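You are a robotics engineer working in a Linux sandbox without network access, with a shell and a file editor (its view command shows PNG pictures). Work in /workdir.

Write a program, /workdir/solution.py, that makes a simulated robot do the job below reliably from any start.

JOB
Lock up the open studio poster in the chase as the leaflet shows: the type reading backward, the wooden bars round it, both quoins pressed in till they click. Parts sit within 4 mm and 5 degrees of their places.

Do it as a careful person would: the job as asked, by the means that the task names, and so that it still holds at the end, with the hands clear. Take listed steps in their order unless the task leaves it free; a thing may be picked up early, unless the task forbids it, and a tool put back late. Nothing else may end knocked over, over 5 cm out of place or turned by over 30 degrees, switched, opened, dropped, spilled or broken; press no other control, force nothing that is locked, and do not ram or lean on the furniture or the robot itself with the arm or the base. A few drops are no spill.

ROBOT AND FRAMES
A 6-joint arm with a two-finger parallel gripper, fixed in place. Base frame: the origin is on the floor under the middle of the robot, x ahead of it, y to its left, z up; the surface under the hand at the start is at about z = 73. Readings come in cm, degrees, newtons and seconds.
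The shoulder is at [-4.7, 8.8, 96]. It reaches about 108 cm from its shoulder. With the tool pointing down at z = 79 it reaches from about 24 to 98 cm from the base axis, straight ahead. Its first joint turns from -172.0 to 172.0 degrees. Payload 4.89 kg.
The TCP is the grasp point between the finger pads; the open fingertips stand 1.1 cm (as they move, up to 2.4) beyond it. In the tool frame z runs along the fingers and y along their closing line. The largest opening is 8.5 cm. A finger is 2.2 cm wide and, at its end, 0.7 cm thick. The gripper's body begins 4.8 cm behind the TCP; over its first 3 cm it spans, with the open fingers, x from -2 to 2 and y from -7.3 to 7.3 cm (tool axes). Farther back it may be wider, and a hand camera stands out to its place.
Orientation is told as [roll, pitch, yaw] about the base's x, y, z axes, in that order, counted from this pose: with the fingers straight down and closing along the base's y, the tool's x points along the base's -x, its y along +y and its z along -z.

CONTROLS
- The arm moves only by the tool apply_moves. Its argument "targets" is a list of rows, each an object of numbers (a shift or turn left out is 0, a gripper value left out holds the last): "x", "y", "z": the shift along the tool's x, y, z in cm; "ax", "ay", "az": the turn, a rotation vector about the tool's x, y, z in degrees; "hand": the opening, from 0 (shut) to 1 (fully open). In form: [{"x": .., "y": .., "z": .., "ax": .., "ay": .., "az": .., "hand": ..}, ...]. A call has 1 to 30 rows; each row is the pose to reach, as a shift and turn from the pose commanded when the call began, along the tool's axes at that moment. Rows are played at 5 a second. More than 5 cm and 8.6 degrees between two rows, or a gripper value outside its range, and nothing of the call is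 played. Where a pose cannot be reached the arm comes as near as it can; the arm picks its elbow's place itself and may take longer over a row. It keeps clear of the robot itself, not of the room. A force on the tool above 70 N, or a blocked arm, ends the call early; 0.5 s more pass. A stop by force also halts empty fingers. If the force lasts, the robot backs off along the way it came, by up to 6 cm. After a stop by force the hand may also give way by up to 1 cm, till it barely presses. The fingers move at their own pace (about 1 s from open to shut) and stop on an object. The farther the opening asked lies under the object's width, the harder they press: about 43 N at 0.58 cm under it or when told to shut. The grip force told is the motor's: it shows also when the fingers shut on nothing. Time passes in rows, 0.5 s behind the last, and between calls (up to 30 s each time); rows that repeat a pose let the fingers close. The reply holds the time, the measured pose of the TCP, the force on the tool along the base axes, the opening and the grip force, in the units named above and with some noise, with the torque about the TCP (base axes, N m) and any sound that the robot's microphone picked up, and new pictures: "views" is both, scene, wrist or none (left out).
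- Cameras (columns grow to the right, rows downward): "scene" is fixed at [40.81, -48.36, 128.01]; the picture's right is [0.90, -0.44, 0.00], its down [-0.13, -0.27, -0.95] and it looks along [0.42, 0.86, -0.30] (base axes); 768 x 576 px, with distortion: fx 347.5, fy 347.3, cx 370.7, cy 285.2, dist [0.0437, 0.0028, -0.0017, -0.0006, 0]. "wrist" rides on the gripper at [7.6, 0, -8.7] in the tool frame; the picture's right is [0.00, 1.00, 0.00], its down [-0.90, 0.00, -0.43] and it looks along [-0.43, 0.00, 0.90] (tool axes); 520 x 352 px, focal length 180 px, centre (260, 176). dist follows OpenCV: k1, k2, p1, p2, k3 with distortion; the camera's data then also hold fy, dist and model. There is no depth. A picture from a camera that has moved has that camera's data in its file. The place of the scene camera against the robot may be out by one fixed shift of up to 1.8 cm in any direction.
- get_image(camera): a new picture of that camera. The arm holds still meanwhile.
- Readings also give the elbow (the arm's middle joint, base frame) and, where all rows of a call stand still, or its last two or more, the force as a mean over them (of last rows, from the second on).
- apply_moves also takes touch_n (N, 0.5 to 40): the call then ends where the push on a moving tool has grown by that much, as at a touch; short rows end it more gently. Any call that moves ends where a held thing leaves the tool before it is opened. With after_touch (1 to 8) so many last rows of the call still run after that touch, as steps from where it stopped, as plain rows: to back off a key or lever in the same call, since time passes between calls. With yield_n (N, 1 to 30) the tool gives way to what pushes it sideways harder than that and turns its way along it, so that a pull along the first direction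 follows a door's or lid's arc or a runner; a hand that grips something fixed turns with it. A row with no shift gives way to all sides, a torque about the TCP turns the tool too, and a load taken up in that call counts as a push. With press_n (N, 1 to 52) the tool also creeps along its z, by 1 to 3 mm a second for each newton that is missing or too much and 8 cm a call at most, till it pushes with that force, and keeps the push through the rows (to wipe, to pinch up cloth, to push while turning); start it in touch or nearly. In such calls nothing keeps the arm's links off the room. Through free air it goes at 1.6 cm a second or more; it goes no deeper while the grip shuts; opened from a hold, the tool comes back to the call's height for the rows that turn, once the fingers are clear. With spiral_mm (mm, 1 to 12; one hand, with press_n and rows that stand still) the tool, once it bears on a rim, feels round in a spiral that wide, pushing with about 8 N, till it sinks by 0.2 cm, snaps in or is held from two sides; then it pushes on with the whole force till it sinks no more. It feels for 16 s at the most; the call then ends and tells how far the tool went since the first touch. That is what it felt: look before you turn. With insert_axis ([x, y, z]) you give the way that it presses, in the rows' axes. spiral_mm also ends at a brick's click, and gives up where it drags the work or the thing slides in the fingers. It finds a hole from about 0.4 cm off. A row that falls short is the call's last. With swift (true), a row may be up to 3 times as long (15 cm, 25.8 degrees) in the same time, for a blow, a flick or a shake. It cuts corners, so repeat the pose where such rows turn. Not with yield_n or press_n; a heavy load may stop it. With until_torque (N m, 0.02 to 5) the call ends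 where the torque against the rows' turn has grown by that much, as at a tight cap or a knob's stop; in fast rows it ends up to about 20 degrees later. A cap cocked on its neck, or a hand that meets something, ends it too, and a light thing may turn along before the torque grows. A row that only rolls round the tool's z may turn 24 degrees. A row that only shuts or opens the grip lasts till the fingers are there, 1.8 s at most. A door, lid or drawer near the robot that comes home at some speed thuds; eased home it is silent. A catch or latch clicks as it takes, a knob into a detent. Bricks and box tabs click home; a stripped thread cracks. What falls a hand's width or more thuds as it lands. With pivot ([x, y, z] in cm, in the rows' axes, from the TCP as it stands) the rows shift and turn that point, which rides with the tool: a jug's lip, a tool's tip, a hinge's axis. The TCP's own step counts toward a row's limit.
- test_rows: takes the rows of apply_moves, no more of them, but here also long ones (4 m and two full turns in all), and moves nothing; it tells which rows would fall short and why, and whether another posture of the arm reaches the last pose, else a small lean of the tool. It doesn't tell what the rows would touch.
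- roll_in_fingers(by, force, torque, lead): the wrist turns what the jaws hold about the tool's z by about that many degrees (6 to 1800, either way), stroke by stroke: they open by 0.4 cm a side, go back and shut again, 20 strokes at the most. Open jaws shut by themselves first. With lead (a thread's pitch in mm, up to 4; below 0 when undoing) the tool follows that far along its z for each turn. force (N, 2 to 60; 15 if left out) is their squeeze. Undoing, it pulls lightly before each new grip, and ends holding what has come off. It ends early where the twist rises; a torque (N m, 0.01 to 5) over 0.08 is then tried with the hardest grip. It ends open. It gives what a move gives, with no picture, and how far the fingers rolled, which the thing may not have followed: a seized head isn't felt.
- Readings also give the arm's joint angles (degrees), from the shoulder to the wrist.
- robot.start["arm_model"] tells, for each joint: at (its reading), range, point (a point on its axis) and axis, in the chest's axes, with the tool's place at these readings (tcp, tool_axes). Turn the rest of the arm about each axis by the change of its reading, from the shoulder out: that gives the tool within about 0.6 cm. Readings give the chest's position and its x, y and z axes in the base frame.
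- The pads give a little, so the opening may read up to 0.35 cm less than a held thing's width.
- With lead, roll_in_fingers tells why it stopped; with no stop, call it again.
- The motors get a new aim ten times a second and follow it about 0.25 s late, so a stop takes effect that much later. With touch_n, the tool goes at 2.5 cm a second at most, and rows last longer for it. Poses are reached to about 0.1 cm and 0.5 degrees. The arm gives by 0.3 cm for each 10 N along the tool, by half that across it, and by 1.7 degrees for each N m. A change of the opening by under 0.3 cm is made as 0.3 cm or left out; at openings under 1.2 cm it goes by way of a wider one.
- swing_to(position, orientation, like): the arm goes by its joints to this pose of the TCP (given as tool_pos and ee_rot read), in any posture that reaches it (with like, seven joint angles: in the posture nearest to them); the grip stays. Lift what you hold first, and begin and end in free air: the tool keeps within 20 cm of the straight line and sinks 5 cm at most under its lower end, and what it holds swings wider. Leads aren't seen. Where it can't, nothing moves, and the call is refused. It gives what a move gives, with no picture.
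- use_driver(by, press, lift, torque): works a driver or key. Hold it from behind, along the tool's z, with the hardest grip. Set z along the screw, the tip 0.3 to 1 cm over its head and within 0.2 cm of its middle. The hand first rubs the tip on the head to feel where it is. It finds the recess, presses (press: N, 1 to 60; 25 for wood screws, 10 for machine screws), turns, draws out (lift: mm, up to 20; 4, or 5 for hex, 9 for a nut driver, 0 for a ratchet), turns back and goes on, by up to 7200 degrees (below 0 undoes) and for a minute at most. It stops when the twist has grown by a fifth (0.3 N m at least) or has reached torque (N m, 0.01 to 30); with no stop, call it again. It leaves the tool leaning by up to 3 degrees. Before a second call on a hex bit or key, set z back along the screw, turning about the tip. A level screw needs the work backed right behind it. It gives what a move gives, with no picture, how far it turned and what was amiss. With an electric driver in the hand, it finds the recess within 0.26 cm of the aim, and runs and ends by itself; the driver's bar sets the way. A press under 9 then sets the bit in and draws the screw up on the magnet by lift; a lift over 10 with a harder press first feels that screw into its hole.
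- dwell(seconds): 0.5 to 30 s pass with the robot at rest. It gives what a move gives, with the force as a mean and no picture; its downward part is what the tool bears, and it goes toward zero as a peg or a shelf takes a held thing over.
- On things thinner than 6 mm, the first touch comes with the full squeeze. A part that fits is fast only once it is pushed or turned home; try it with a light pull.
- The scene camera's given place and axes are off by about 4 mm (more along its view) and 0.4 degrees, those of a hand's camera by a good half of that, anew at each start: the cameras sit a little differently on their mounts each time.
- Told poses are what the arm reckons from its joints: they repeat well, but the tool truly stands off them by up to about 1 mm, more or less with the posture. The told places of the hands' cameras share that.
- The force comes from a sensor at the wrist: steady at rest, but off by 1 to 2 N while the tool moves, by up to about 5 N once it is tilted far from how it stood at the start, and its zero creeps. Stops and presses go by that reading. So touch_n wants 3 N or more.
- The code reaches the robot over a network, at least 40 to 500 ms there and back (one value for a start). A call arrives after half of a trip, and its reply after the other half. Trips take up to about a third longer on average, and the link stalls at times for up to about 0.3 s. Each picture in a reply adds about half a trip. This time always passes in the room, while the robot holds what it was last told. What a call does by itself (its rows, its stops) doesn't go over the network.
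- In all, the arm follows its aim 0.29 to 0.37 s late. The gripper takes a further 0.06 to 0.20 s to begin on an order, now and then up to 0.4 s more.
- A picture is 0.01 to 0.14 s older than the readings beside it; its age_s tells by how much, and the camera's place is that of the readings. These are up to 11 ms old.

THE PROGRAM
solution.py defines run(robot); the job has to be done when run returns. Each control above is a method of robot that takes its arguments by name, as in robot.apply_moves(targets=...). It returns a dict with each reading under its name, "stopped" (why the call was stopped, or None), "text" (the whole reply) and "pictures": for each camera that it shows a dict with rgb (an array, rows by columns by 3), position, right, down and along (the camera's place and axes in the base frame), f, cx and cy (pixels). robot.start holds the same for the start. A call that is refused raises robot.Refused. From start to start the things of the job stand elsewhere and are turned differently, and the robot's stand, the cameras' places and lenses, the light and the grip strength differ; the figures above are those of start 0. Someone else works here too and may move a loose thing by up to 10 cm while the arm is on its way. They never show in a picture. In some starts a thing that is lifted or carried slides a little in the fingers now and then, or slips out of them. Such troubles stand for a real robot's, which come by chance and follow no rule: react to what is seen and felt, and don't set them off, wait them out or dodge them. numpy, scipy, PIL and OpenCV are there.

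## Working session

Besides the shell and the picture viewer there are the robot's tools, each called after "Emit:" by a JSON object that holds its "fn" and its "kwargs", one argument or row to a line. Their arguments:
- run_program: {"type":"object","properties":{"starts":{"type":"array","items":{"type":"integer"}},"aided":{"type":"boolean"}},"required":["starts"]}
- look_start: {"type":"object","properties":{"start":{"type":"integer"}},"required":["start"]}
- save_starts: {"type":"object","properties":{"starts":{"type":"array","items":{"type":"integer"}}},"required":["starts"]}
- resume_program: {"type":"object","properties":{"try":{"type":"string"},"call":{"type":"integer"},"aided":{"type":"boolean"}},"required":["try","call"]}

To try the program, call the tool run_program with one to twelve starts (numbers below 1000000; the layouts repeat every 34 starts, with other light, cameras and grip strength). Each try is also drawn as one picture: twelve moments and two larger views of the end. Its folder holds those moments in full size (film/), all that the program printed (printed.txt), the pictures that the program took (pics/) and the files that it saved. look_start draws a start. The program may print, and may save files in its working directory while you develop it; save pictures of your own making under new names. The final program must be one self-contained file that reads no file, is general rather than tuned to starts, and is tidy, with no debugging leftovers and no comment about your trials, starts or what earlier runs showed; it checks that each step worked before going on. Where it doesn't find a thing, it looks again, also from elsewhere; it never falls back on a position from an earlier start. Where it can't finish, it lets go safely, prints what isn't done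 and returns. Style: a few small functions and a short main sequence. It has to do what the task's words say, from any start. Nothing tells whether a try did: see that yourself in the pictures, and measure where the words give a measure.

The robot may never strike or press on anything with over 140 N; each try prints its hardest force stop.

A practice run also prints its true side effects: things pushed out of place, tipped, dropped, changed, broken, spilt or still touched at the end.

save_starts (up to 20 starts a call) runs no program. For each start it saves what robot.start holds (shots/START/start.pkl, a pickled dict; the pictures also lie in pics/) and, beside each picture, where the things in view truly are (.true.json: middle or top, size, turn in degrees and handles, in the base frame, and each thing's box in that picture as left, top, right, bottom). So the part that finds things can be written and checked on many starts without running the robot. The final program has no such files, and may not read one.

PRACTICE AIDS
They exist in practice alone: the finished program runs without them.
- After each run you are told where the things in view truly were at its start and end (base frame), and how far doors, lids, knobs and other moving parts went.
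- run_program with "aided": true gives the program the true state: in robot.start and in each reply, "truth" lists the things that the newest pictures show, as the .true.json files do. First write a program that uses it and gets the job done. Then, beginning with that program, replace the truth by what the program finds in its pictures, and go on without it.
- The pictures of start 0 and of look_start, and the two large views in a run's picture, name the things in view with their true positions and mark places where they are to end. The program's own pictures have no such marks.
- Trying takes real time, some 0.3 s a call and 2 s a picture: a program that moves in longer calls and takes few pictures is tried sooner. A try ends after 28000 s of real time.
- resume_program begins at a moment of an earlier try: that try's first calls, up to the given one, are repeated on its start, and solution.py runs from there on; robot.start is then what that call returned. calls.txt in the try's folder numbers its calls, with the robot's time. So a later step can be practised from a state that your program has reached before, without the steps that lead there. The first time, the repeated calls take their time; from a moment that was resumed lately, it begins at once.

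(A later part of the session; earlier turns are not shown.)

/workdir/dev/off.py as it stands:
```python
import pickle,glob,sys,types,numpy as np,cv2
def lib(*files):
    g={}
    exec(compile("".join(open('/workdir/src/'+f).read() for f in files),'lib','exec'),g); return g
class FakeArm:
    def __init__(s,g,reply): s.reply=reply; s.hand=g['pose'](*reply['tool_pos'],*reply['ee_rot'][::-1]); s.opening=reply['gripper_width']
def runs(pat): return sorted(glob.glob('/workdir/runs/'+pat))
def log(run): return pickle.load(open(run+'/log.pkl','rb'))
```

```bash
cd /workdir && ls && wc -l src/* dev/shim.py && cat build.sh && python dev/rep.py runs/015_* | head -80
```

```text
build.sh
dev
pics
runs
shots
solution.py
src
src_v012
start0
  152 src/a_models.py
   85 src/b_arm.py
  185 src/c_vision.py
  225 src/d_parts.py
  165 src/e_bench.py
  274 src/f_handle.py
  172 src/g_main.py
   53 dev/shim.py
 1311 total
#!/bin/bash
# build.sh [state.pkl]
cd /workdir; cat src/[a-g]_*.py dev/shim.py > solution.py
if [ -n "$1" ]; then python - "$1" >> solution.py <<'P'
import sys,zlib,base64
print("import zlib as _z, base64 as _b\n_RESUME = _pk.loads(_z.decompress(_b.b64decode(%r)))"%base64.b64encode(zlib.compress(open(sys.argv[1],'rb').read())))
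P
fi
python -c "exec(open('solution.py').read(),{})"
== runs/015_start10 391 calls The forme is locked up. | cpu 25
[49] TROUBLE the letter N did not come up stopped in row 3: the held thing left the tool; the commande 
[54] examine letter N [[-37.6, -9.5, -0.6, 87.6, -0.0, 0.0]] [''] 
[66] not confirmed letter E [('quoin', 26.7, -18.1, -126.3, 90.0), ('quoin', -0.1, -15.7, 27.8, 90.0), ('letter E', 12.2, -17.8, 154.5, 0.0)] 
[105] hold 0.47 [-0.08 -0.04 0.08] 0.72 [ 0.01 -0.18 0.03] 5.02 <letter O>
[189] TROUBLE the letter U did not come up stopped in row 3: the held thing left the tool; the commande 
[194] examine letter U [[-9.7, 16.3, -0.6, -117.1, -0.0, 0.0]] [''] 
[233] TROUBLE the arm was held up on its way stopped in row 10: the held thing left the tool; the command 
[238] examine letter S [[-9.2, 1.5, 3.6, -177.9, 11.0, 104.8]] [''] 
[239] not confirmed letter S [('letter S', -23.1, 2.6, 164.7, 0.0)] 
[263] not confirmed furniture bar [('furniture bar', 5.5, 16.2, 169.0, 0.0)] 
[309] not confirmed side stick [('side stick', 50.7, 9.0, 62.2, 0.0)] 
[337] TROUBLE the quoin did not come up stopped in row 3: the held thing left the tool; the commande 
== runs/015_start5 340 calls The forme is locked up. | cpu 15
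[173] laid 0.76 [0.08 0.18 0.15] letter U 
[252] laid 0.97 [-0. -0.29 0.14] letter O 
== runs/015_start6 16 calls Stopped: the chase could not be measured. Not done: find chase, find leaflet, survey, set top bar, set upper line, set reglet, set lower line, set bottom bar, set sticks, set quoins, check forme | cpu
== runs/015_start7 368 calls The forme is locked up. | cpu 19
[85] survey 14 [D I O O S T U fur quo quo r reg sid sid] 
[102] hold 0.29 [-0.3 -0. -0. ] 0.9 [-0.02 -0.44 0.05] 5.0 <star fit>
[260] laid 1.0 [ 0.03 -0.2 0.05] star 
[260] laid 1.0 [ 0.03 -0.24 0.08] letter O 
[260] laid 1.0 [ 0.04 -0.21 -0.07] letter I 
[260] laid 0.88 [ 0.05 -0.19 -0.13] letter D 
[333] TROUBLE the quoin did not come up stopped in row 3: the held thing left the tool; the commande 
[344] TROUBLE the arm was held up on its way stopped in row 1: the held thing left the tool; the commande 
[355] hold 0.97 [-0.13 -0.01 -0.05] 1.0 [-0.02 -0.22 -0.03] 3.6 <quoin fit>
== runs/015_start8 384 calls The forme is locked up. | cpu 16
[195] laid 0.72 [0.08 0. 2.23] letter D 
[285] laid 0.99 [ 0.05 -0.18 0.18] letter O 
[338] hold 0.94 [-0.15 -0.01 -0.18] 1.0 [ 0.02 -0.24 -0.28] 3.59 <quoin fit>
== runs/015_start9 395 calls The forme is locked up. | cpu 21
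[67] not confirmed letter P [('letter U', -13.3, -16.7, -115.5, 0.0), ('letter O', -27.4, -15.4, 164.9, 0.0), ('letter S', -20.0, -11.6, 179.3, 0.0)] 
[95] TROUBLE the arm was held up on its way stopped in row 8: the held thing left the tool; the commande 
[100] examine letter O [[-20.2, -10.0, 1.7, 130.4, 0.4, -0.8]] [''] 
[185] not confirmed letter I [('letter T', -38.4, -5.8, 120.4, 0.0), ('letter S', -19.9, -11.6, -178.9, 0.0), ('letter D', -28.8, -7.0, 82.7, 0.0)] 
[240] laid 0.78 [-0.1 -0.04 1.53] letter S 
[297] laid 0.97 [ 0. -0.32 0.21] letter O 
```

```bash
cd /workdir && cat src/a_models.py src/b_arm.py src/c_vision.py
```

```text
"""Lock up the OPEN STUDIO poster forme in the chase, step by step as the leaflet shows.

Units are cm, degrees and newtons; poses are 4 x 4 matrices.
Chase frame: origin in the middle of the bed, x along the lines of type, y away from the quoins.
Part frames: origin in the middle of the underside, axes as the part lies in the chase.
Hand frame: origin at the TCP, x away from the camera, y along the closing line, z up the fingers.
"""
import functools
import itertools

import cv2
import numpy as np
from scipy.optimize import least_squares
from scipy.spatial.transform import Rotation


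class Trouble(Exception):
    """A step that did not work."""


# ---------------------------------------------------------------- geometry

def pose(x=0.0, y=0.0, z=0.0, yaw=0.0, pitch=0.0, roll=0.0):
    cy, cp, cr = np.cos(np.radians([yaw, pitch, roll]))
    sy, sp, sr = np.sin(np.radians([yaw, pitch, roll]))
    return np.array([[cy * cp, cy * sp * sr - sy * cr, cy * sp * cr + sy * sr, x],
                     [sy * cp, sy * sp * sr + cy * cr, sy * sp * cr - cy * sr, y],
                     [-sp, cp * sr, cp * cr, z],
                     [0, 0, 0, 1]])


def unpose(T):
    """The arguments of pose() that give T."""
    angles = [np.arctan2(T[1, 0], T[0, 0]), -np.arcsin(np.clip(T[2, 0], -1, 1)), np.arctan2(T[2, 1], T[2, 2])]
    return np.r_[T[:3, 3], np.degrees(angles)]


inv = np.linalg.inv


def apply(T, points):
    return np.asarray(points, float) @ T[:3, :3].T + T[:3, 3]


def wrap(angle, period=360):
    return (angle + period / 2) % period - period / 2


def raised(T, height):
    return pose(z=height) @ T


def corners(box):
    return np.array(list(itertools.product(*zip(*box))), float)


# ---------------------------------------------------------------- the parts

class Shape:
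    """A rigid thing made of boxes (low corner, high corner), with an optional raised letter on the first box."""

    def __init__(self, name, colour, boxes, letter=(), symmetric=True):
        self.name, self.colour, self.symmetric = name, colour, symmetric
        self.boxes = np.array(boxes, float)
        self.corners = np.vstack([corners(box) for box in self.boxes])
        self.size = self.boxes[0, 1] - self.boxes[0, 0]
        self.letter = [np.array(ring, float) for ring in letter]
        self.solids = list(self.boxes)
        if letter:
            points = np.vstack(self.letter)
            self.solids.append([np.r_[points.min(0), 0], np.r_[points.max(0), self.size[2] + RELIEF]])
        samples = []
        for (x0, y0, z0), (x1, y1, z1) in self.boxes:
            samples += edge_samples([(x0, y0), (x1, y0), (x1, y1), (x0, y1)], z0, z1, 1)
        for ring in self.letter:
            samples += edge_samples(ring, self.size[2], self.size[2] + RELIEF, -1)
        self.points, self.tangents, self.faces_a, self.faces_b, self.signs = map(np.array, zip(*samples))


def edge_samples(ring, z0, z1, sign):
    """Points on the edges of a prism over an anticlockwise ring, with their direction and both faces' normals."""
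    ring, up, samples = np.array(ring, float), np.array([0.0, 0, 1]), []
    steps = np.roll(ring, -1, 0) - ring
    along = np.c_[steps / np.linalg.norm(steps, axis=1)[:, None], np.zeros(len(ring))]
    out = np.cross(along, up)
    for i, start in enumerate(ring):
        edges = [(np.r_[start, z0], np.r_[steps[i], 0], out[i], -up), (np.r_[start, z1], np.r_[steps[i], 0], out[i], up),
                 (np.r_[start, z0], up * (z1 - z0), out[i], out[i - 1])]
        for origin, step, face_a, face_b in edges:
            length = np.linalg.norm(step)
            if length > 0.45:
                count = int(np.clip(length / 0.3, 1, 40))
                for s in np.linspace(0.22, length - 0.22, count) if count > 1 else [length / 2]:
                    samples.append((origin + step * s / length, step / length, face_a, face_b, sign))
    return samples


def slab(width, depth, height, z=0.0):
    return (-width / 2, -depth / 2, z), (width / 2, depth / 2, z + height)


def half_turned(points):
    return points + [(-x, -y) for x, y in points]


def octagon(x, y, cut):
    return half_turned([(x, cut - y), (x, y - cut), (x - cut, y), (cut - x, y)])


def block(name, width, *letter, symmetric=False):
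    return Shape(name, "wood", [slab(width, 5.0, 2.0)], letter, symmetric)


RELIEF = 0.3
STAR = block("star", 3.0, [((0.72, 1.43)[k % 2] * np.cos(k * np.pi / 6), (0.72, 1.43)[k % 2] * np.sin(k * np.pi / 6))
                           for k in range(12)], symmetric=True)
TYPE_O = block("letter O", 4.2, octagon(1.9, 2.3, 0.82), octagon(1.15, 1.55, 0.38)[::-1], symmetric=True)
TYPE_I = block("letter I", 1.8, half_turned([(0.375, -2.3), (0.375, 2.3)]), symmetric=True)
TYPE_N = block("letter N", 4.6, half_turned([(-2.1, -2.3), (-1.35, -2.3), (-1.35, -1.93), (1.35, 0.77), (1.35, -2.3),
                                             (2.1, -2.3)]), symmetric=True)
TYPE_S = block("letter S", 3.4, half_turned([(1.5, 0.25), (1.5, 1.65), (0.8, 2.3), (-0.8, 2.3), (-1.5, 1.65), (-1.5, 0.85),
                                             (-0.75, 0.85), (-0.75, 1.33), (-0.5, 1.55), (0.5, 1.55), (0.75, 1.33),
                                             (0.75, 0.75)]), symmetric=True)
TYPE_P = block("letter P", 3.2, [(0.65, -2.3), (1.4, -2.3), (1.4, 2.3), (-0.55, 2.3), (-1.4, 1.45), (-1.4, 0.3),
                                 (-0.55, -0.57), (0.65, -0.57)],
               [(0.65, 0.18), (-0.25, 0.18), (-0.65, 0.6), (-0.65, 1.15), (-0.25, 1.55), (0.65, 1.55)])
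TYPE_E = block("letter E", 2.8, [(-1.2, -2.3), (1.2, -2.3), (1.2, 2.3), (-1.2, 2.3), (-1.2, 1.55), (0.45, 1.55), (0.45, 0.375),
                                 (-0.85, 0.375), (-0.85, -0.375), (0.45, -0.375), (0.45, -1.55), (-1.2, -1.55)])
TYPE_T = block("letter T", 3.6, [(-0.375, -2.3), (0.375, -2.3), (0.375, 1.55), (1.6, 1.55), (1.6, 2.3), (-1.6, 2.3),
                                 (-1.6, 1.55), (-0.375, 1.55)])
TYPE_U = block("letter U", 3.8, [(-0.9, -2.3), (0.9, -2.3), (1.7, -1.5), (1.7, 2.3), (0.95, 2.3), (0.95, -1.17), (0.57, -1.55),
                                 (-0.57, -1.55), (-0.95, -1.17), (-0.95, 2.3), (-1.7, 2.3), (-1.7, -1.5)])
TYPE_D = block("letter D", 4.0, [(-0.75, -2.3), (1.8, -2.3), (1.8, 2.3), (-0.75, 2.3), (-1.8, 1.25), (-1.8, -1.25)],
               [(1.05, -1.55), (-0.42, -1.55), (-1.05, -0.92), (-1.05, 0.92), (-0.42, 1.55), (1.05, 1.55)])
BAR = Shape("furniture bar", "red", [slab(20.8, 2.0, 1.6)])
REGLET = Shape("reglet", "wood", [slab(20.8, 1.2, 1.6)])
STICK = Shape("side stick", "brown", [slab(16.8, 1.6, 1.6)])
QUOIN = Shape("quoin", "brass", [slab(5.0, 1.6, 1.4), slab(3.6, 1.2, 0.8, z=1.4)])

UPPER_LINE = [STAR, TYPE_N, TYPE_E, TYPE_P, TYPE_O, STAR]
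LOWER_LINE = [TYPE_O, TYPE_I, TYPE_D, TYPE_U, TYPE_T, TYPE_S]
BLOCKS = list(dict.fromkeys(UPPER_LINE + LOWER_LINE))

HALF_X, HALF_Y, WALL, WALL_TOP, BED = 12.15, 8.53, 1.35, 1.2, 0.6
RIBS, RIB_LENGTH = (-8.75, -3.25, 3.25, 8.75), 1.4
OUTER_X, OUTER_Y = HALF_X + WALL, HALF_Y + WALL
CHASE = Shape("chase", "grey", [((-OUTER_X, y, 0), (OUTER_X, y + WALL, WALL_TOP)) for y in (HALF_Y, -OUTER_Y)]
              + [((x, -OUTER_Y, 0), (x + WALL, OUTER_Y, WALL_TOP)) for x in (HALF_X, -OUTER_X)]
              + [((x - 0.18, -HALF_Y, 0), (x + 0.18, RIB_LENGTH - HALF_Y, WALL_TOP)) for x in RIBS])
LEAFLET = Shape("leaflet", "grey", [((-21, 0, 0), (21, 20, 33))])
LEAFLET_LEAN, TABLE_Z = 29, 73.0
SHAPES, TABLE_HALF = BLOCKS + [BAR, REGLET, STICK, QUOIN], (60, 48)


# ---------------------------------------------------------------- the arm

OPEN, PAD = 8.5, 1.1
BASE_AXIS, SHOULDER_Z, SIDE_OFFSET, WRIST_LINK, HAND_LENGTH, ARM_LENGTH = np.array([6.0, 0]), 96.0, 13.4, 10.0, 24.2, 80.8


def tip_length(opening):
    """How far the fingertips stand beyond the TCP."""
    return np.interp(opening, [0, 1.7, 3.4, 5.1, 6.8, OPEN], [2.40, 2.44, 2.33, 2.06, 1.67, 1.10])


def bearing(point):
    """The first joint's angle that puts the wrist over a point."""
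    x, y = point[:2] - BASE_AXIS
    return np.degrees(np.arctan2(y, x) - np.arcsin(SIDE_OFFSET / max(np.hypot(x, y), SIDE_OFFSET)))


def reachable(hand, slack=0.0):
    wrist = apply(hand, [0, 0, HAND_LENGTH])
    plane = pose(*BASE_AXIS, SHOULDER_Z, bearing(wrist))
    link = np.cross(plane[:3, 1], hand[:3, 2])
    link /= np.linalg.norm(link)
    forearm_end = apply(inv(plane), wrist - WRIST_LINK * link)
    last_joint = np.degrees(np.arccos(np.clip(link @ hand[:3, 0], -1, 1)))
    return 20 < forearm_end[0] and np.hypot(forearm_end[0], forearm_end[2]) < ARM_LENGTH + slack and last_joint < 166 + 2 * slack


def unwound(hand):
    """The arguments of pose() for a hand, with the yaw that the last joint reaches without passing its stop."""
    values = unpose(hand)
    facing = bearing(apply(hand, [0, 0, HAND_LENGTH]))
    values[3] = facing + wrap(values[3] - facing)
    return values


class Arm:
    """Moves the hand to poses in the base frame, never winding the wrist through its stop."""

    def __init__(self, robot):
        self.robot, self.reply, self.grip = robot, robot.start, OPEN
        self.aim = self.hand

    @property
    def hand(self):
        return pose(*self.reply["tool_pos"], *self.reply["ee_rot"][::-1])

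    @property
    def opening(self):
        return self.reply["gripper_width"]

    def move(self, goal, grip=None, step=4.0, hold=0, **options):
        """Go to a pose in steps of at most `step` cm. Tells whether the hand got there unhindered."""
        start, end = unwound(self.aim), unwound(goal)
        count = int(max(1, np.ceil(np.linalg.norm((end - start)[:3]) / step), np.ceil(np.linalg.norm((end - start)[3:]) / 8)))
        if count + hold > 30:
            return (self.move(pose(*(start + end) / 2), grip, step, **options)
                    and self.move(goal, grip, step, hold, **options))
        self.grip = self.grip if grip is None else float(np.clip(grip, 0, OPEN))
        rows = []
        for i in range(1, count + hold + 1):
            delta = inv(self.aim) @ pose(*(start + (end - start) * min(1, i / count)))
            values = np.r_[delta[:3, 3], Rotation.from_matrix(delta[:3, :3]).as_rotvec(degrees=True)] * ([-1, 1, -1] * 2)
            rows.append(dict(zip(("x", "y", "z", "ax", "ay", "az"), values.tolist()), hand=self.grip / OPEN))
        self.reply = self.robot.apply_moves(targets=rows, **options)
        return self.track(start, end)

    def track(self, start, end):
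        """Keep up with the pose that the robot takes as commanded, which the next rows count from."""
        now, way = unpose(self.hand), (end - start)[:3]
        if self.reply["stopped"] and way.any():
            end = start + (end - start) * np.clip((now - start)[:3] @ way / (way @ way), 0, 1)
        error = np.r_[(now - end)[:3], wrap((now - end)[3:])]
        astray = np.linalg.norm(error[:3]) > 1.5 or np.abs(error[3:]).max() > 4
        loaded = np.linalg.norm(self.reply["force"]) > 4.5
        self.aim = pose(*(end + error * (1 if astray else 0 if loaded else 0.2)))
        return not (self.reply["stopped"] or astray)

        self.move(self.aim, opening, hold=2)

    def feel(self, goal, force=4.0, step=0.15):
        """Creep toward a pose. Tells whether something was touched on the way."""
        return not self.move(goal, step=step, touch_n=force)


# ---------------------------------------------------------------- pictures

NOMINAL_MOUNT = pose(-7.6, 0, 8.7, pitch=-25.5) @ np.array([[0.0, 1, 0, 0], [1, 0, 0, 0], [0, 0, -1, 0], [0, 0, 0, 1]])


def hand_boxes(opening):
    """Boxes in the hand frame that hold the fingers, their links and the gripper's body."""
    tip, boxes = tip_length(opening), [((-2, -7.3, 4.8), (2, 7.3, 8))]
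    for inner, outer, half, z0, z1 in ((0, 0.65, PAD, 0, 0.55), (0, 1.4, PAD, 0.55, 4), (-0.3, 3.5, 1.9, 3.7, 9)):
        for side in (-1, 1):
            y0, y1 = sorted((side * (opening / 2 + inner), side * (opening / 2 + outer)))
            boxes.append(((-half, y0, z0 - tip), (half, y1, z1 - tip)))
    return np.array(boxes)


def warmth(rgb):
    return np.log((rgb[..., 0] + 6.0) / (rgb[..., 2] + 6.0))


def sample(image, uv):
    uv = np.nan_to_num(uv, nan=-99).astype(np.float32)
    return cv2.remap(image, uv[..., 0], uv[..., 1], cv2.INTER_LINEAR)


class View:
    """A picture of the hand's camera, placed by the arm's own reading and the camera's mount."""

    def __init__(self, arm, mount):
        picture = arm.reply["pictures"]["wrist"]
        self.rgb, self.hand, self.mount = picture["rgb"].astype(np.float32), arm.hand, mount
        self.focal, self.centre = picture["f"], np.array([picture["cx"], picture["cy"]]) - 0.5
        self.free = np.zeros(self.rgb.shape[:2], np.float32)
        self.free[2:-2, 2:-2] = 1
        for box in hand_boxes(arm.opening) + [[-0.08] * 3, [0.08] * 3]:
            cv2.fillConvexPoly(self.free, self.outline(self.hand, box).round().astype(np.int32), 0)

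    @property
    def eye(self):
        return (self.hand @ self.mount)[:3, 3]

    def project(self, points):
        seen = apply(inv(self.hand @ self.mount), points)
        return self.focal * seen[..., :2] / np.maximum(seen[..., 2:], 0.5) + self.centre

    def outline(self, T, box):
        return cv2.convexHull(self.project(apply(T, corners(box))).astype(np.float32))[:, 0]

    def on_level(self, uv, z):
        """Where the rays through some pixels meet a level plane."""
        rays = np.c_[(uv - self.centre) / self.focal, np.ones(len(uv))] @ (self.hand @ self.mount)[:3, :3].T
        return self.eye + rays * ((z - self.eye[2]) / np.minimum(rays[:, 2:], -0.05))


def plan_grid(frame, half_x, half_y, cell):
    """A regular grid of points in a frame's xy plane: x along the columns, y along the rows."""
    x, y = np.meshgrid(np.arange(-half_x, half_x + cell / 2, cell), np.arange(-half_y, half_y + cell / 2, cell))
    return apply(frame, np.dstack([x, y, 0 * x]))


def hidden(points, eye, boxes, backed):
    """Which points have one of the boxes between them and the eye or, where `backed`, behind them."""
    rays = (eye - points)[:, None] + 1e-9
    a, b = (boxes[:, 0] + 0.01 - points[:, None]) / rays, (boxes[:, 1] - 0.01 - points[:, None]) / rays
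    enter, leave = np.minimum(a, b).max(2), np.maximum(a, b).min(2)
    return ((leave > enter) & ((leave > 0) | backed[:, None])).any(1)


def find_edges(view, image, shape, T, reach, wanted):
    """Match a shape's outlines with steps in an image: model points, the pixels found and the outlines' normals."""
    eye = apply(inv(T), view.eye)
    facing_a, facing_b = (((eye - shape.points) * normals).sum(1) > 0 for normals in (shape.faces_a, shape.faces_b))
    keep = (facing_a != facing_b) & wanted & ~hidden(shape.points, eye, shape.boxes, shape.signs > 0)
    points, tangents, outward = shape.points[keep], shape.tangents[keep], (shape.faces_a + shape.faces_b)[keep]
    if not len(points):
        return points, points[:, :2], points[:, :2], 0
    uv = view.project(apply(T, points))
    along = view.project(apply(T, points + 0.01 * tangents)) - uv
    along /= np.linalg.norm(along, axis=1, keepdims=True) + 1e-9
    normal = along[:, ::-1] * [1, -1]
    normal *= np.sign(((view.project(apply(T, points + 0.01 * outward)) - uv) * normal).sum(1, keepdims=True))
    offsets = np.arange(-reach - 0.5, reach + 0.6, 0.25)
    lines = uv[:, None] + normal[:, None] * offsets[:, None]
    profile = sum(sample(image, lines + along[:, None] * s) for s in (-1, 0, 1)) / 3
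    steps = np.maximum((profile[:, :-4] - profile[:, 4:]) * shape.signs[keep, None], 0)
    peak = (steps * (1 - 0.4 * (offsets[2:-2] / reach) ** 2)).argmax(1)
    weights = np.maximum(steps - 0.6 * steps[np.arange(len(peak)), peak, None], 0) * (abs(np.arange(steps.shape[1]) - peak[:, None]) < 6)
    found = uv + normal * ((weights @ offsets[2:-2]) / (weights.sum(1) + 1e-9))[:, None]
    in_sight = sample(view.free, lines).min(1) > 0.99
    good = in_sight & (steps.max(1) > 5) & (peak > 0) & (peak < steps.shape[1] - 1)
    return points[good], found[good], normal[good], in_sight.sum()


def fit_edges(views, images, shape, place, spread, reaches, wanted=True):
    """Adjust the parameters of place(), a pose, till the shape's outlines lie on the images' edges.

    Returns the pose and the share of the outlines in sight that then lie on an edge.
    """
    values, share = np.zeros(len(spread)), 0.0
    for reach in reaches:
        T = place(values)
        matches = [find_edges(view, image, shape, T, reach, wanted) for view, image in zip(views, images)]
        if sum(len(match[0]) for match in matches) < 8:
            return T, 0.0

        def misses(trial):
            T = place(trial)
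            return np.concatenate([((view.project(apply(T, points)) - found) * normal).sum(1)
                                   for view, (points, found, normal, _) in zip(views, matches)] + [0.3 * trial / spread])
        result = least_squares(misses, values, loss="cauchy", f_scale=reach / 4, x_scale=spread, max_nfev=8)
        values = result.x
        share = (abs(result.fun[:-len(values)]) < 0.8).sum() / sum(match[3] for match in matches)
    return place(values), share


# ---------------------------------------------------------------- finding the chase

def table_bearing(scene):
    """The direction in which the fixed camera sees the blue table."""
    points = plan_grid(pose(z=73), 120, 120, 1.5).reshape(-1, 3)
    points = points[(abs(np.hypot(*points[:, :2].T) - 85) < 35) & ((points - scene["position"]) @ scene["along"] > 10)]
    seen = (points - scene["position"]) @ np.array([scene["right"], scene["down"], scene["along"]]).T
    uv = scene["f"] * seen[:, :2] / seen[:, 2:] + [scene["cx"], scene["cy"]]
    rgb = sample(scene["rgb"].astype(np.float32), uv[None])[0]
    points, blueness = points[rgb.sum(1) > 90], -warmth(rgb[rgb.sum(1) > 90])
    x, y = points[blueness > np.percentile(blueness, 88) - 0.07, :2].mean(0) - BASE_AXIS
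    return np.degrees(np.arctan2(y, x))


def best_match(view, features, template, frame, turns):
    """Search the level of a frame, round its origin, for a template with cells of 0.5 cm. Returns a pose and a score."""
    matches = []
    for turn in turns:
        grid = plan_grid(frame @ pose(yaw=turn), 45, 45, 0.5)
        plan = sample(features.astype(np.float32), view.project(grid))
        plan[::2, ::2] += 0.05  # a blank area must not match
        scores = cv2.matchTemplate(plan, template.astype(np.float32), cv2.TM_CCOEFF_NORMED)
        row, column = np.unravel_index(scores.argmax(), scores.shape)
        middle = grid[row + template.shape[0] // 2, column + template.shape[1] // 2]
        matches.append((pose(*middle, unpose(frame)[3] + turn), scores.max()))
    return max(matches, key=lambda match: match[1])


def spot_chase(view):
    """Search a picture for a dark frame round a pale bed on the blue table."""
    local = abs(plan_grid(pose(), OUTER_X + 1.5, OUTER_Y + 1.5, 0.5))
    inside, within = ((local[..., 0] < x) & (local[..., 1] < y) for x, y in ((HALF_X, HALF_Y), (OUTER_X, OUTER_Y)))
    template = np.dstack([np.select([inside, within], [0.4, -0.6]), np.where(within, 0, -0.9)])
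    features = np.dstack([np.log(view.rgb.mean(2) + 6), 2 * warmth(view.rgb)])
    frame = pose(*view.hand[:2, 3], TABLE_Z + BED + 0.8, unpose(view.hand)[3] - 90)
    chase, score = best_match(view, features, template, frame, range(-88, 90, 4))
    return raised(chase, -0.8), score


def spot_leaflet(view, maps, chase):
    """Search a picture for the foot of the leaflet, a long white edge on the blue table behind the chase."""
    x, y, _ = plan_grid(pose(), LEAFLET.size[0] / 2 + 3, 2, 0.5).transpose(2, 0, 1)
    template = np.sign(y) * (abs(x) < LEAFLET.size[0] / 2) - 2.0 * (abs(x) > LEAFLET.size[0] / 2) * (y > 0)
    paper = maps["grey"] * (view.rgb.mean(2) > np.median(view.rgb.mean(2)[maps["table"] > 0.9]))
    return best_match(view, paper - maps["table"], template, chase @ pose(y=50, z=-BED), range(-40, 41, 2))


def darkness(view):
    return cv2.GaussianBlur(255 - view.rgb.mean(2), (0, 0), 0.5)


def chase_outlines():
    """The chase's edge samples that lie on its inner or outer contours, not on seams between its boxes."""
    x, y, z = abs(CHASE.points).T
    level = CHASE.tangents[:, 2] == 0
    outer = (np.isclose(x, OUTER_X) | np.isclose(y, OUTER_Y)) & (z > 0)
    return level & (outer | ((x < HALF_X + 0.01) & (y < HALF_Y + 0.01) & (CHASE.points[:, 1] > 0.1 - HALF_Y) | (np.isclose(y, HALF_Y) & (x < HALF_X))))


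def fit_chase(views, chase, with_mount):
    """Fit the chase's place and turn on the table, and with several views also the mount of the camera."""
    mount, images = views[0].mount, [darkness(view) for view in views]

    def place(values):
        for view in views if with_mount else ():
            view.mount = mount @ pose(*values[3:])
        return chase @ pose(values[0], values[1], 0, values[2])
    spread = [2, 2, 4] + ([0.3] * 3 + [0.4] * 3 if with_mount else [])
    return fit_edges(views, images, CHASE, place, np.array(spread), (6, 4, 3, 2, 2), chase_outlines())
```

```bash
cd /workdir && cat src/d_parts.py src/e_bench.py
```

```text
# ---------------------------------------------------------------- finding the parts

HUES = {"table": (-0.18, -0.14), "grey": (0.02, 0.01), "wood": (0.22, 0.44), "red": (0.51, 0.30), "brown": (0.28, 0.22),
        "brass": (0.32, 1.0)}
CONTRASTS = {"wood": (1, 0, -1), "red": (1, -1.5, 0.5), "brown": (1.6, -2.2, 0.6), "brass": (0, 1, -1)}
CELL = 0.25


class Part:
    """A shape at a pose; `examined` if views from two sides have shown how it lies."""

    def __init__(self, shape, T):
        self.shape, self.T, self.examined = shape, T, False

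    @property
    def middle(self):
        return apply(self.T, [0, 0, self.shape.size[2] / 2])

    @property
    def corners(self):
        return apply(self.T, self.shape.corners)

    @property
    def points(self):
        return apply(self.T, self.shape.points)

    def lies_on(self, level):
        return abs(self.corners[:, 2].min() - level) < 0.01 and abs(self.T[2, :3]).max() > 0.9999

    def is_at(self, T, distance, angle=4):
        offset = unpose(inv(T) @ self.T)
        turn = wrap(offset[3], 180 if self.shape.symmetric else 360)
        return np.hypot(*offset[:2]) < distance and abs(offset[2]) < 0.5 and abs(turn) < angle and abs(offset[4:]).max() < 8

    def covers(self, point, margin=0.0):
        outline = cv2.convexHull(self.corners[:, :2].astype(np.float32))
        return cv2.pointPolygonTest(outline, (float(point[0]), float(point[1])), True) > -margin

    def overlaps(self, other):
        return self.covers(other.middle, 0.6) or other.covers(self.middle, 0.6)


def gap(points, parts):
    """The least distance between some points and some parts, counted up to 3 cm."""
    least = 3.0
    for part in parts:
        local = apply(inv(part.T), points[points[:, 2] < part.corners[:, 2].max() + 3])
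        for low, high in part.shape.solids:
            least = np.linalg.norm(np.maximum(np.maximum(low - local, local - high), 0), axis=1).min(initial=least)
    return least


def hues(rgb):
    return -np.diff(np.log(rgb + 6), axis=-1)


def contrast(view, colour):
    """An image in which things of a colour are brighter than what is likely to lie round them."""
    balance = np.exp([-view.white[0], 0, view.white[1]])
    return cv2.GaussianBlur(view.rgb @ (balance * CONTRASTS[colour]).astype(np.float32), (0, 0), 0.5)


def even_contrast(view, colour):
    """The same, but with the faces of brass alike, which range from nearly black to glaring white."""
    image = contrast(view, colour)
    if colour == "brass":
        image = np.minimum(100 * image / (cv2.GaussianBlur(view.rgb[..., 1], (0, 0), 0.5) + 8) + 50 * view.maps["glare"], 45)
    return image


def colour_maps(view):
    """For each colour, how surely each pixel shows it."""
    hue = hues(cv2.GaussianBlur(view.rgb, (0, 0), 0.6)) - view.white
    distances = ((hue[..., None, :] - np.array(list(HUES.values()), np.float32)) ** 2).sum(-1)
    weights = np.exp((distances.min(-1, keepdims=True) - distances) / 0.01)
    maps = dict(zip(HUES, (weights * view.free[..., None] / weights.sum(-1, keepdims=True)).astype(np.float32).transpose(2, 0, 1).copy()))
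    warm = contrast(view, "wood")
    inked = maps["wood"] * np.clip(2 - 3 * warm / np.maximum(cv2.dilate(warm, np.ones((7, 7))), 1), 0, 1)
    glare = np.clip((view.rgb[..., 1] - 205) / 20, 0, 1) * cv2.dilate(cv2.erode(maps["brass"], np.ones((2, 2))), np.ones((31, 31)))
    brass = cv2.morphologyEx(np.maximum(maps["brass"], glare), cv2.MORPH_CLOSE, np.ones((5, 5)))
    return dict(maps, wood=maps["wood"] - inked, ink=maps["grey"] + maps["brown"] + inked, brass=brass, glare=glare, seen=view.free)


def resting(shape, roll=0.0, pitch=0.0):
    """The pose of a shape that lies on one of its faces, centred on the origin."""
    points = apply(pose(roll=roll, pitch=pitch), shape.corners)
    return pose(*-(points.min(0) + points.max(0))[:2] / 2, -points[:, 2].min(), 0, pitch, roll)


def attitudes(shape, rare):
    """The rolls and pitches with which a shape is likely to lie or, if `rare`, can lie at all."""
    if shape is QUOIN:
        return [(0, 0), (90, 0)] + [(180, 0)] * rare
    return [(0, 0)] + [(90, 0), (-90, 0), (0, 90), (0, -90), (180, 0)] * (rare and shape in BLOCKS)


@functools.cache
def templates(shape, attitude):
    """Top views of a resting shape at many turns: its poses, and where its own colour, its letter and its surroundings show."""
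    half, upright = int(np.hypot(*shape.size[:2]) / 2 / CELL) + 4, attitude == (0, 0)
    turns = np.arange(0, 180 if shape.symmetric and upright else 360, 5 if half < 25 else 2)
    poses, pictures = [pose(yaw=turn) @ resting(shape, *attitude) for turn in turns], []
    for T in poses:
        def pixels(points):
            return ((apply(T, points)[:, :2] / CELL + half + 0.5) * 4 - 0.5).round().astype(np.int32)
        body, letter = np.zeros((2, 8 * half + 4, 8 * half + 4), np.float32)
        for box in shape.boxes:
            cv2.fillConvexPoly(body, cv2.convexHull(pixels(corners(box))), 1)
        faces = [16 * body / body.sum(), letter]
        if shape.letter and upright:
            cv2.fillPoly(letter, [pixels(np.c_[ring, 0 * ring[:, 0]]) for ring in shape.letter], 1)
            faces = [8 * face / face.sum() for face in (body - letter, letter)]
        rim = cv2.dilate(body, cv2.getStructuringElement(cv2.MORPH_ELLIPSE, (25, 25))) - body
        pictures.append(cv2.resize(np.dstack(faces + [rim * 16 / body.sum()]), None, fx=0.25, fy=0.25, interpolation=cv2.INTER_AREA))
    return poses, np.array(pictures)


def spot_shape(plan, shape, attitude):
    """Where a plan of colour maps looks like a resting shape: (score, row, column, pose) for each place."""
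    poses, pictures = templates(shape, attitude)
    half, own, seen = pictures.shape[1] // 2, plan[shape.colour], plan["seen"]
    layers = np.pad(np.dstack([2 * own - seen, 2 * plan["ink"] - seen, -0.3 * own]), [(half, half), (half, half), (0, 0)])
    likely = plan["searched"] & (cv2.blur(own, (17, 17) if shape.letter else (5, 5)) > (0.1 if shape.letter else 0.7))
    rows, columns = np.nonzero(likely) if half < 25 else 2 * np.array(np.nonzero(likely[::2, ::2]))
    if not len(rows):
        return []
    windows = np.lib.stride_tricks.sliding_window_view(layers, pictures.shape[1:])[:, :, 0]
    scores = np.vstack([windows[rows[i:i + 200], columns[i:i + 200]].reshape(-1, pictures[0].size) @ pictures.reshape(len(poses), -1).T
                        for i in range(0, len(rows), 200)])
    best, found = scores.max(1), []
    while best.max() > (0.25 if half < 25 else 0.02):
        i = best.argmax()
        found.append((best[i], rows[i], columns[i], poses[scores[i].argmax()]))
        best[np.hypot(rows - rows[i], columns - columns[i]) < 6] = 0
    return found


def guess_parts(view, level, shapes, near=None):
    """Rough poses, with scores, of parts that lie on a level: on the open table or, any way up, within (point, radius)."""
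    reach = 1.2 * (view.eye[2] - level)
    grid = plan_grid(pose(*view.hand[:2, 3], level + 1.6), reach, reach, CELL)
    uv = view.project(grid)
    plan = {name: sample(image, uv) for name, image in view.maps.items()}
    plan["searched"] = np.linalg.norm((grid - near[0])[..., :2], axis=2) < near[1] if near else cv2.blur(plan["table"], (41, 41)) > 0.15
    guesses = []
    for shape in shapes:
        for attitude in attitudes(shape, bool(near)):
            for score, row, column, T in spot_shape(plan, shape, attitude):
                height = 2.2 if shape.letter and attitude == (0, 0) else Part(shape, T).middle[2] + 0.2
                x, y, _ = view.on_level(uv[row, column][None], level + height)[0]
                if np.hypot(x - view.eye[0], y - view.eye[1]) < reach:
                    guesses.append((score, Part(shape, pose(x, y, level) @ T)))
    return sorted(guesses, key=lambda guess: -guess[0])


def fit_part(views, part, place, spread, reaches=(5, 3, 2), wanted=True, imaging=even_contrast):
    """Sharpen a part's pose by its edges. Returns the share of its outline that was found."""
    images = [imaging(view, part.shape.colour) for view in views]
    part.T, share = fit_edges(views, images, part.shape, place, np.array(spread), reaches, wanted)
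    return share


def fit_lying(views, part, **options):
    """Shift and turn a part on its level."""
    spot = pose(*part.middle)
    rest = inv(spot) @ part.T
    return fit_part(views, part, lambda v: spot @ pose(v[0], v[1], 0, v[2]) @ rest, [1, 1, 6], **options)


def fit_freely(views, part):
    """Shift, lift, turn and tilt a part. A long one is not rolled, since that hardly shows."""
    start, rolls = part.T, part.shape.size[0] < 10
    return fit_part(views, part, lambda v: start @ pose(*v[:5], v[5] * rolls), [1, 1, 1, 6, 8, 8], (8, 6, 4, 3, 2))


def best_apart(scored, least):
    """The parts with the best scores, leaving out those that would take the same room."""
    parts = []
    for score, part in sorted(scored, key=lambda pair: -pair[0]):
        if score > least and not any(other.overlaps(part) for other in parts):
            parts.append(part)
    return parts


def spot_parts(view, level):
    """The parts that a picture shows lying on a level."""
    fitted = []
    for score, part in guess_parts(view, level, SHAPES):
        if sum(other.overlaps(part) for _, other in fitted) < 4:
            fitted.append((fit_lying([view], part) + score / 2, part))
    return best_apart(fitted, 0.8)


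def agreement(view, part):
    """How well a part's silhouette agrees with what stands out from the table."""
    maps, drawn = view.maps, np.zeros_like(view.free)
    own = np.maximum(maps[part.shape.colour], view.free - maps["table"] - maps["grey"] * (not part.shape.letter))
    for box in part.shape.solids:
        cv2.fillConvexPoly(drawn, (16 * view.outline(part.T, box)).round().astype(np.int32), 1, shift=4)
    return (own * drawn).sum() / (np.maximum(own * cv2.dilate(drawn, np.ones((13, 13))), drawn * view.free).sum() + 1)


def locate_parts(views, shape, near, table, others):
    """The parts of a shape that views from several sides show within (point, radius), on the table or on the other things."""
    fitted, tilts = [], [(20, 0), (-20, 0), (0, 20), (0, -20)] if shape.size[0] < 10 else [(6, 0), (-6, 0)]
    for view, lift in itertools.product(views, (0, 1.4, 2.8)):
        guesses = [guess for _, guess in guess_parts(view, table + lift, [shape], near)
                   if not any(thing.shape is shape and guess.is_at(raised(thing.T, lift - BED), 1.5, 10) for thing in others)]
        for rank, guess in enumerate(guesses[:8]):
            centre = pose(*guess.corners.mean(0))
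            for turn in () if lift else (0, 180):
                part = Part(shape, centre @ pose(yaw=turn) @ inv(centre) @ guess.T)
                fitted.append((fit_lying(views, part, reaches=(8, 5, 3, 2)), part))
            for pitch, roll in [(0, 0)] + tilts * (lift == 1.4 and rank < 2):
                part = Part(shape, guess.T @ pose(pitch=pitch, roll=roll))
                if gap(part.points, others) < 2.5 or others[0].covers(part.middle):
                    share = fit_freely(views, part)
                    if gap(part.points, others) < 0.4 or others[0].covers(part.middle):
                        fitted.append((share, part))
    scored = [(share + 2 * np.mean([agreement(view, part) for view in views]) + 0.2 * part.lies_on(table), part) for share, part in fitted
              if share > 0.4 and part.corners[:, 2].min() > table - 0.4 and gap(part.middle[None], others) > 0.2]
    dbg("fits", [(round(float(s), 2), unpose(p.T).round(1).tolist()) for s, p in sorted(scored, key=lambda f: -f[0])[:3]])
    return best_apart(scored, 1.4)


# ---------------------------------------------------------------- the bench

def lattice(box, spacing):
    axes = [np.linspace(low, high, int(np.ceil((high - low) / spacing)) + 1) for low, high in zip(*box)]
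    return np.array(list(itertools.product(*axes)))


@functools.cache
def hand_points(opening):
    bulk = [((-10.5, -2.8, 7), (0, 2.8, 13)), ((-4, -5, 7.8), (4, 5, 18)), ((-6, -6, 18), (6, 6, 30))]
    return np.vstack([lattice(box, 1.1) for box in hand_boxes(opening)] + [lattice(box, 2.2) for box in bulk])


class Bench:
    """The arm and what is known of the table: the loose parts, the fixed things and the part in the hand."""

    def __init__(self, robot):
        self.arm, self.mount, self.white = Arm(robot), NOMINAL_MOUNT, None
        self.chase, self.table = None, TABLE_Z
        self.loose, self.fixed, self.leaflet, self.held = [], [], [], None
        self.bare = np.zeros(plan_grid(pose(), 60, 40, 0.5).shape[:2], np.uint8)

    def body(self, hand, opening=OPEN):
        """Points all over the hand and what it holds."""
        points = hand_points(round(opening, 1))
        if self.held:
            points = np.vstack([points, apply(self.held.T, self.held.shape.corners)])
        return apply(hand, points)

    def room(self, hand, opening, but=None):
        """How far the hand at a pose stays from everything; none at all if it cannot be there."""
        points = apply(hand, hand_points(round(opening, 1)))
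        if not reachable(hand) or points[:, 2].min() < self.table + 0.1 or gap(points, self.leaflet) < 1.2:
            return 0.0
        return gap(points, [part for part in self.loose + self.fixed if part is not but])

    def shifted(self, T, x, y):
        """A pose moved along the axes of the chase."""
        return self.chase @ pose(x, y) @ inv(self.chase) @ T

    def lifted(self, hand):
        return raised(hand, max(0.0, self.table + 3.8 - self.body(hand, self.arm.grip)[:, 2].min()))

    def passes(self, way):
        """Whether a way of poses stays within reach and off the leaflet."""
        hands = [pose(*values) for a, b in zip(way, way[1:]) for values in np.linspace(unwound(a), unwound(b), 16)[1:-1]]
        return all(reachable(hand, 1.5) and gap(self.body(hand), self.leaflet) > 1 for hand in hands)

    def ways(self, first, last):
        """Ways between two poses: straight, then by detours ever nearer the robot."""
        yield [first, last]
        for front, narrowing in ((4, 0), (4, -0.1), (14, 0.3)) if self.leaflet else ():
            places = [(hand, *(inv(self.chase) @ hand)[:2, 3]) for hand in (first, last)]
            yield [first, *[raised(self.shifted(hand, -narrowing * x, -max(0, y + front)), 1) for hand, x, y in places], last]

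    def go(self, goal, grip=None, **options):
        """Travel to a pose, over the parts and in front of the leaflet."""
        ways = list(self.ways(self.lifted(self.arm.aim), self.lifted(goal)))
        way = next(filter(self.passes, ways), ways[-1])
        dbg_if(len(way) > 2, "detour", [w is way for w in ways], self.passes(way))
        stops = [hand for hand in way if min(abs(hand - other).max() for other in (self.arm.aim, goal)) > 0.05]
        if not (all(self.arm.move(hand) for hand in stops) and self.arm.move(goal, grip, **options)):
            raise Trouble("the arm was held up on its way")

    def picture(self, hand, grip=OPEN):
        self.go(hand, grip, hold=2, views="wrist")
        view = View(self.arm, self.mount)
        if self.white is not None:
            view.white = self.white
            view.maps = colour_maps(view)
        return view

    def viewpoint(self, point, distance, yaw, pitches=(5, -5, -15, -25, -35)):
        """A pose from which the camera looks down at a point, leaning as far as it must."""
        for pitch in pitches:
            hand = pose(*point, yaw, pitch) @ pose(pitch=-8) @ pose(z=distance) @ pose(7.6, 0, -8.7, pitch=8)
            if self.room(hand, OPEN) > 1:
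                return hand

    def note(self, parts):
        self.loose = [old for old in self.loose if not any(old.overlaps(part) for part in parts)] + parts

    def look(self, hand):
        """Take a picture and bring the knowledge of the loose parts up to date."""
        view = self.picture(hand)
        seen = spot_parts(view, self.table)
        seen = [part for part in seen if np.all(abs(apply(inv(self.chase), part.middle)[:2]) < TABLE_HALF)
                and not any(thing.covers(part.middle) for thing in self.fixed + self.leaflet)]

        def gone(part):
            uv = view.project(apply(part.T, part.shape.corners.mean(0) + np.array([[-0.3], [0], [0.3]]) * part.shape.size * [1, 0, 0]))
            return sample(view.maps["table"], uv[None]).max() > 0.8
        self.loose = [part for part in self.loose if not gone(part)]
        self.note(seen)
        uv = view.project(plan_grid(self.chase @ pose(z=-BED), 60, 40, 0.5))
        in_sight = (sample(view.free, uv) > 0.99) & (uv[..., 1] < 250)
        self.bare[in_sight] = sample(cv2.medianBlur(view.maps["table"], 5), uv)[in_sight] > 0.5
        return view, seen

    def examine(self, shape, point, radius):
        """Look from two sides for parts of a shape round a point."""
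        point = np.r_[point[:2], self.table + 1]
        hands = [self.viewpoint(point, 18 + radius / 3, bearing(point) + turn, pitches)
                 for turn in range(-120, 121, 20) for pitches in ([25], [5], [-18, -30, -42])]
        pairs = itertools.combinations([hand for hand in hands if hand is not None], 2)

        def merit(pair):
            eyes, yaws = [(hand @ self.mount)[:3, 3] for hand in pair], [unwound(hand)[3] for hand in (self.arm.aim, *pair)]
            return np.linalg.norm(eyes[0] - eyes[1]) - abs(np.diff(yaws)).sum() / 50
        views = [self.picture(hand) for hand in max(pairs, key=merit, default=[])]
        others = self.fixed + [part for part in self.loose if part.shape is not shape]
        found = locate_parts(views, shape, (point, radius), self.table, others)
        dbg("examine", shape.name, [unpose(inv(self.chase) @ p.T).round(1).tolist() for p in found], [truth_error(p) for p in found])
        for part in found:
            part.examined = True
        self.note(found)

    def survey(self, turn=0):
        """Look over the whole table."""
        for x, y in ((0, -14), (-34, -14), (-34, 4), (-38, 24), (0, 12), (36, 18), (36, 0), (36, -14)):
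            for back in (0, 6, 12):
                hand = self.viewpoint(apply(self.chase, [x, y - back, 0]), 27, unpose(self.chase)[3] + 90 - x / 3 + turn)
                if hand is not None:
                    self.look(hand)
                    break
        dbg("survey", len(self.loose), sorted(p.shape.name[-1] if p.shape.letter else p.shape.name[:3] for p in self.loose))


def find_chase(bench):
    """Find the chase, feel the height of its bed and calibrate the camera on it."""
    arm, heading = bench.arm, table_bearing(bench.arm.reply["pictures"]["scene"])
    for turn, distance in ((0, 60), (-20, 60), (20, 60), (0, 50), (-45, 55), (45, 55)):
        view = bench.picture(bench.viewpoint(apply(pose(*BASE_AXIS, TABLE_Z, heading + turn), [distance, 0, 0]), 36, heading + turn))
        chase, score = spot_chase(view)
        chase, share = fit_chase([view], chase, False)
        if score > 0.5 and share > 0.35:
            break
    else:
        raise Trouble("the chase was not found")
    bench.go(chase @ pose(z=4, yaw=90), 0)
    if not arm.feel(chase @ pose(z=1, yaw=90)):
        raise Trouble("the bed of the chase was not felt")
    chase[2, 3] = arm.hand[2, 3] - tip_length(0)
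    views = [bench.picture(bench.viewpoint(apply(chase, [x, y, 0]), distance, unpose(chase)[3] + turn, [pitch]))
             for turn, pitch, x, y, distance in ((-35, 0, -3, 0, 20), (25, 15, 0, 0, 17), (60, 5, 13, -6, 19), (70, 5, -13, 0, 19),
                                                 (110, 5, 13, 0, 19), (120, 5, -13, -6, 19), (160, -10, 0, 0, 20), (215, 15, 3, 0, 17))]
    bench.chase, share = fit_chase(views, chase, True)
    dbg("chase", unpose(bench.chase), share, unpose(inv(NOMINAL_MOUNT) @ views[0].mount))
    if share < 0.4:
        raise Trouble("the chase could not be measured")
    bench.table, bench.mount, bench.fixed = bench.chase[2, 3] - BED, views[0].mount, [Part(CHASE, bench.chase)]
    bench.white = np.median(hues(sample(views[1].rgb, views[1].project(plan_grid(chase, 6, 4, 1)))), axis=(0, 1))


def find_leaflet(bench):
    for x in (0, -8, 8):
        view = bench.picture(bench.viewpoint(apply(bench.chase, [x, 12, 0]), 30, unpose(bench.chase)[3] + 90, [-8]))
        foot, score = spot_leaflet(view, view.maps, bench.chase)
        dbg("leaflet", unpose(inv(bench.chase) @ foot), float(score))
        if score > 0.6:
            bench.leaflet = [Part(LEAFLET, foot @ pose(roll=-LEAFLET_LEAN))]
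            return
    raise Trouble("the leaflet was not found")
```

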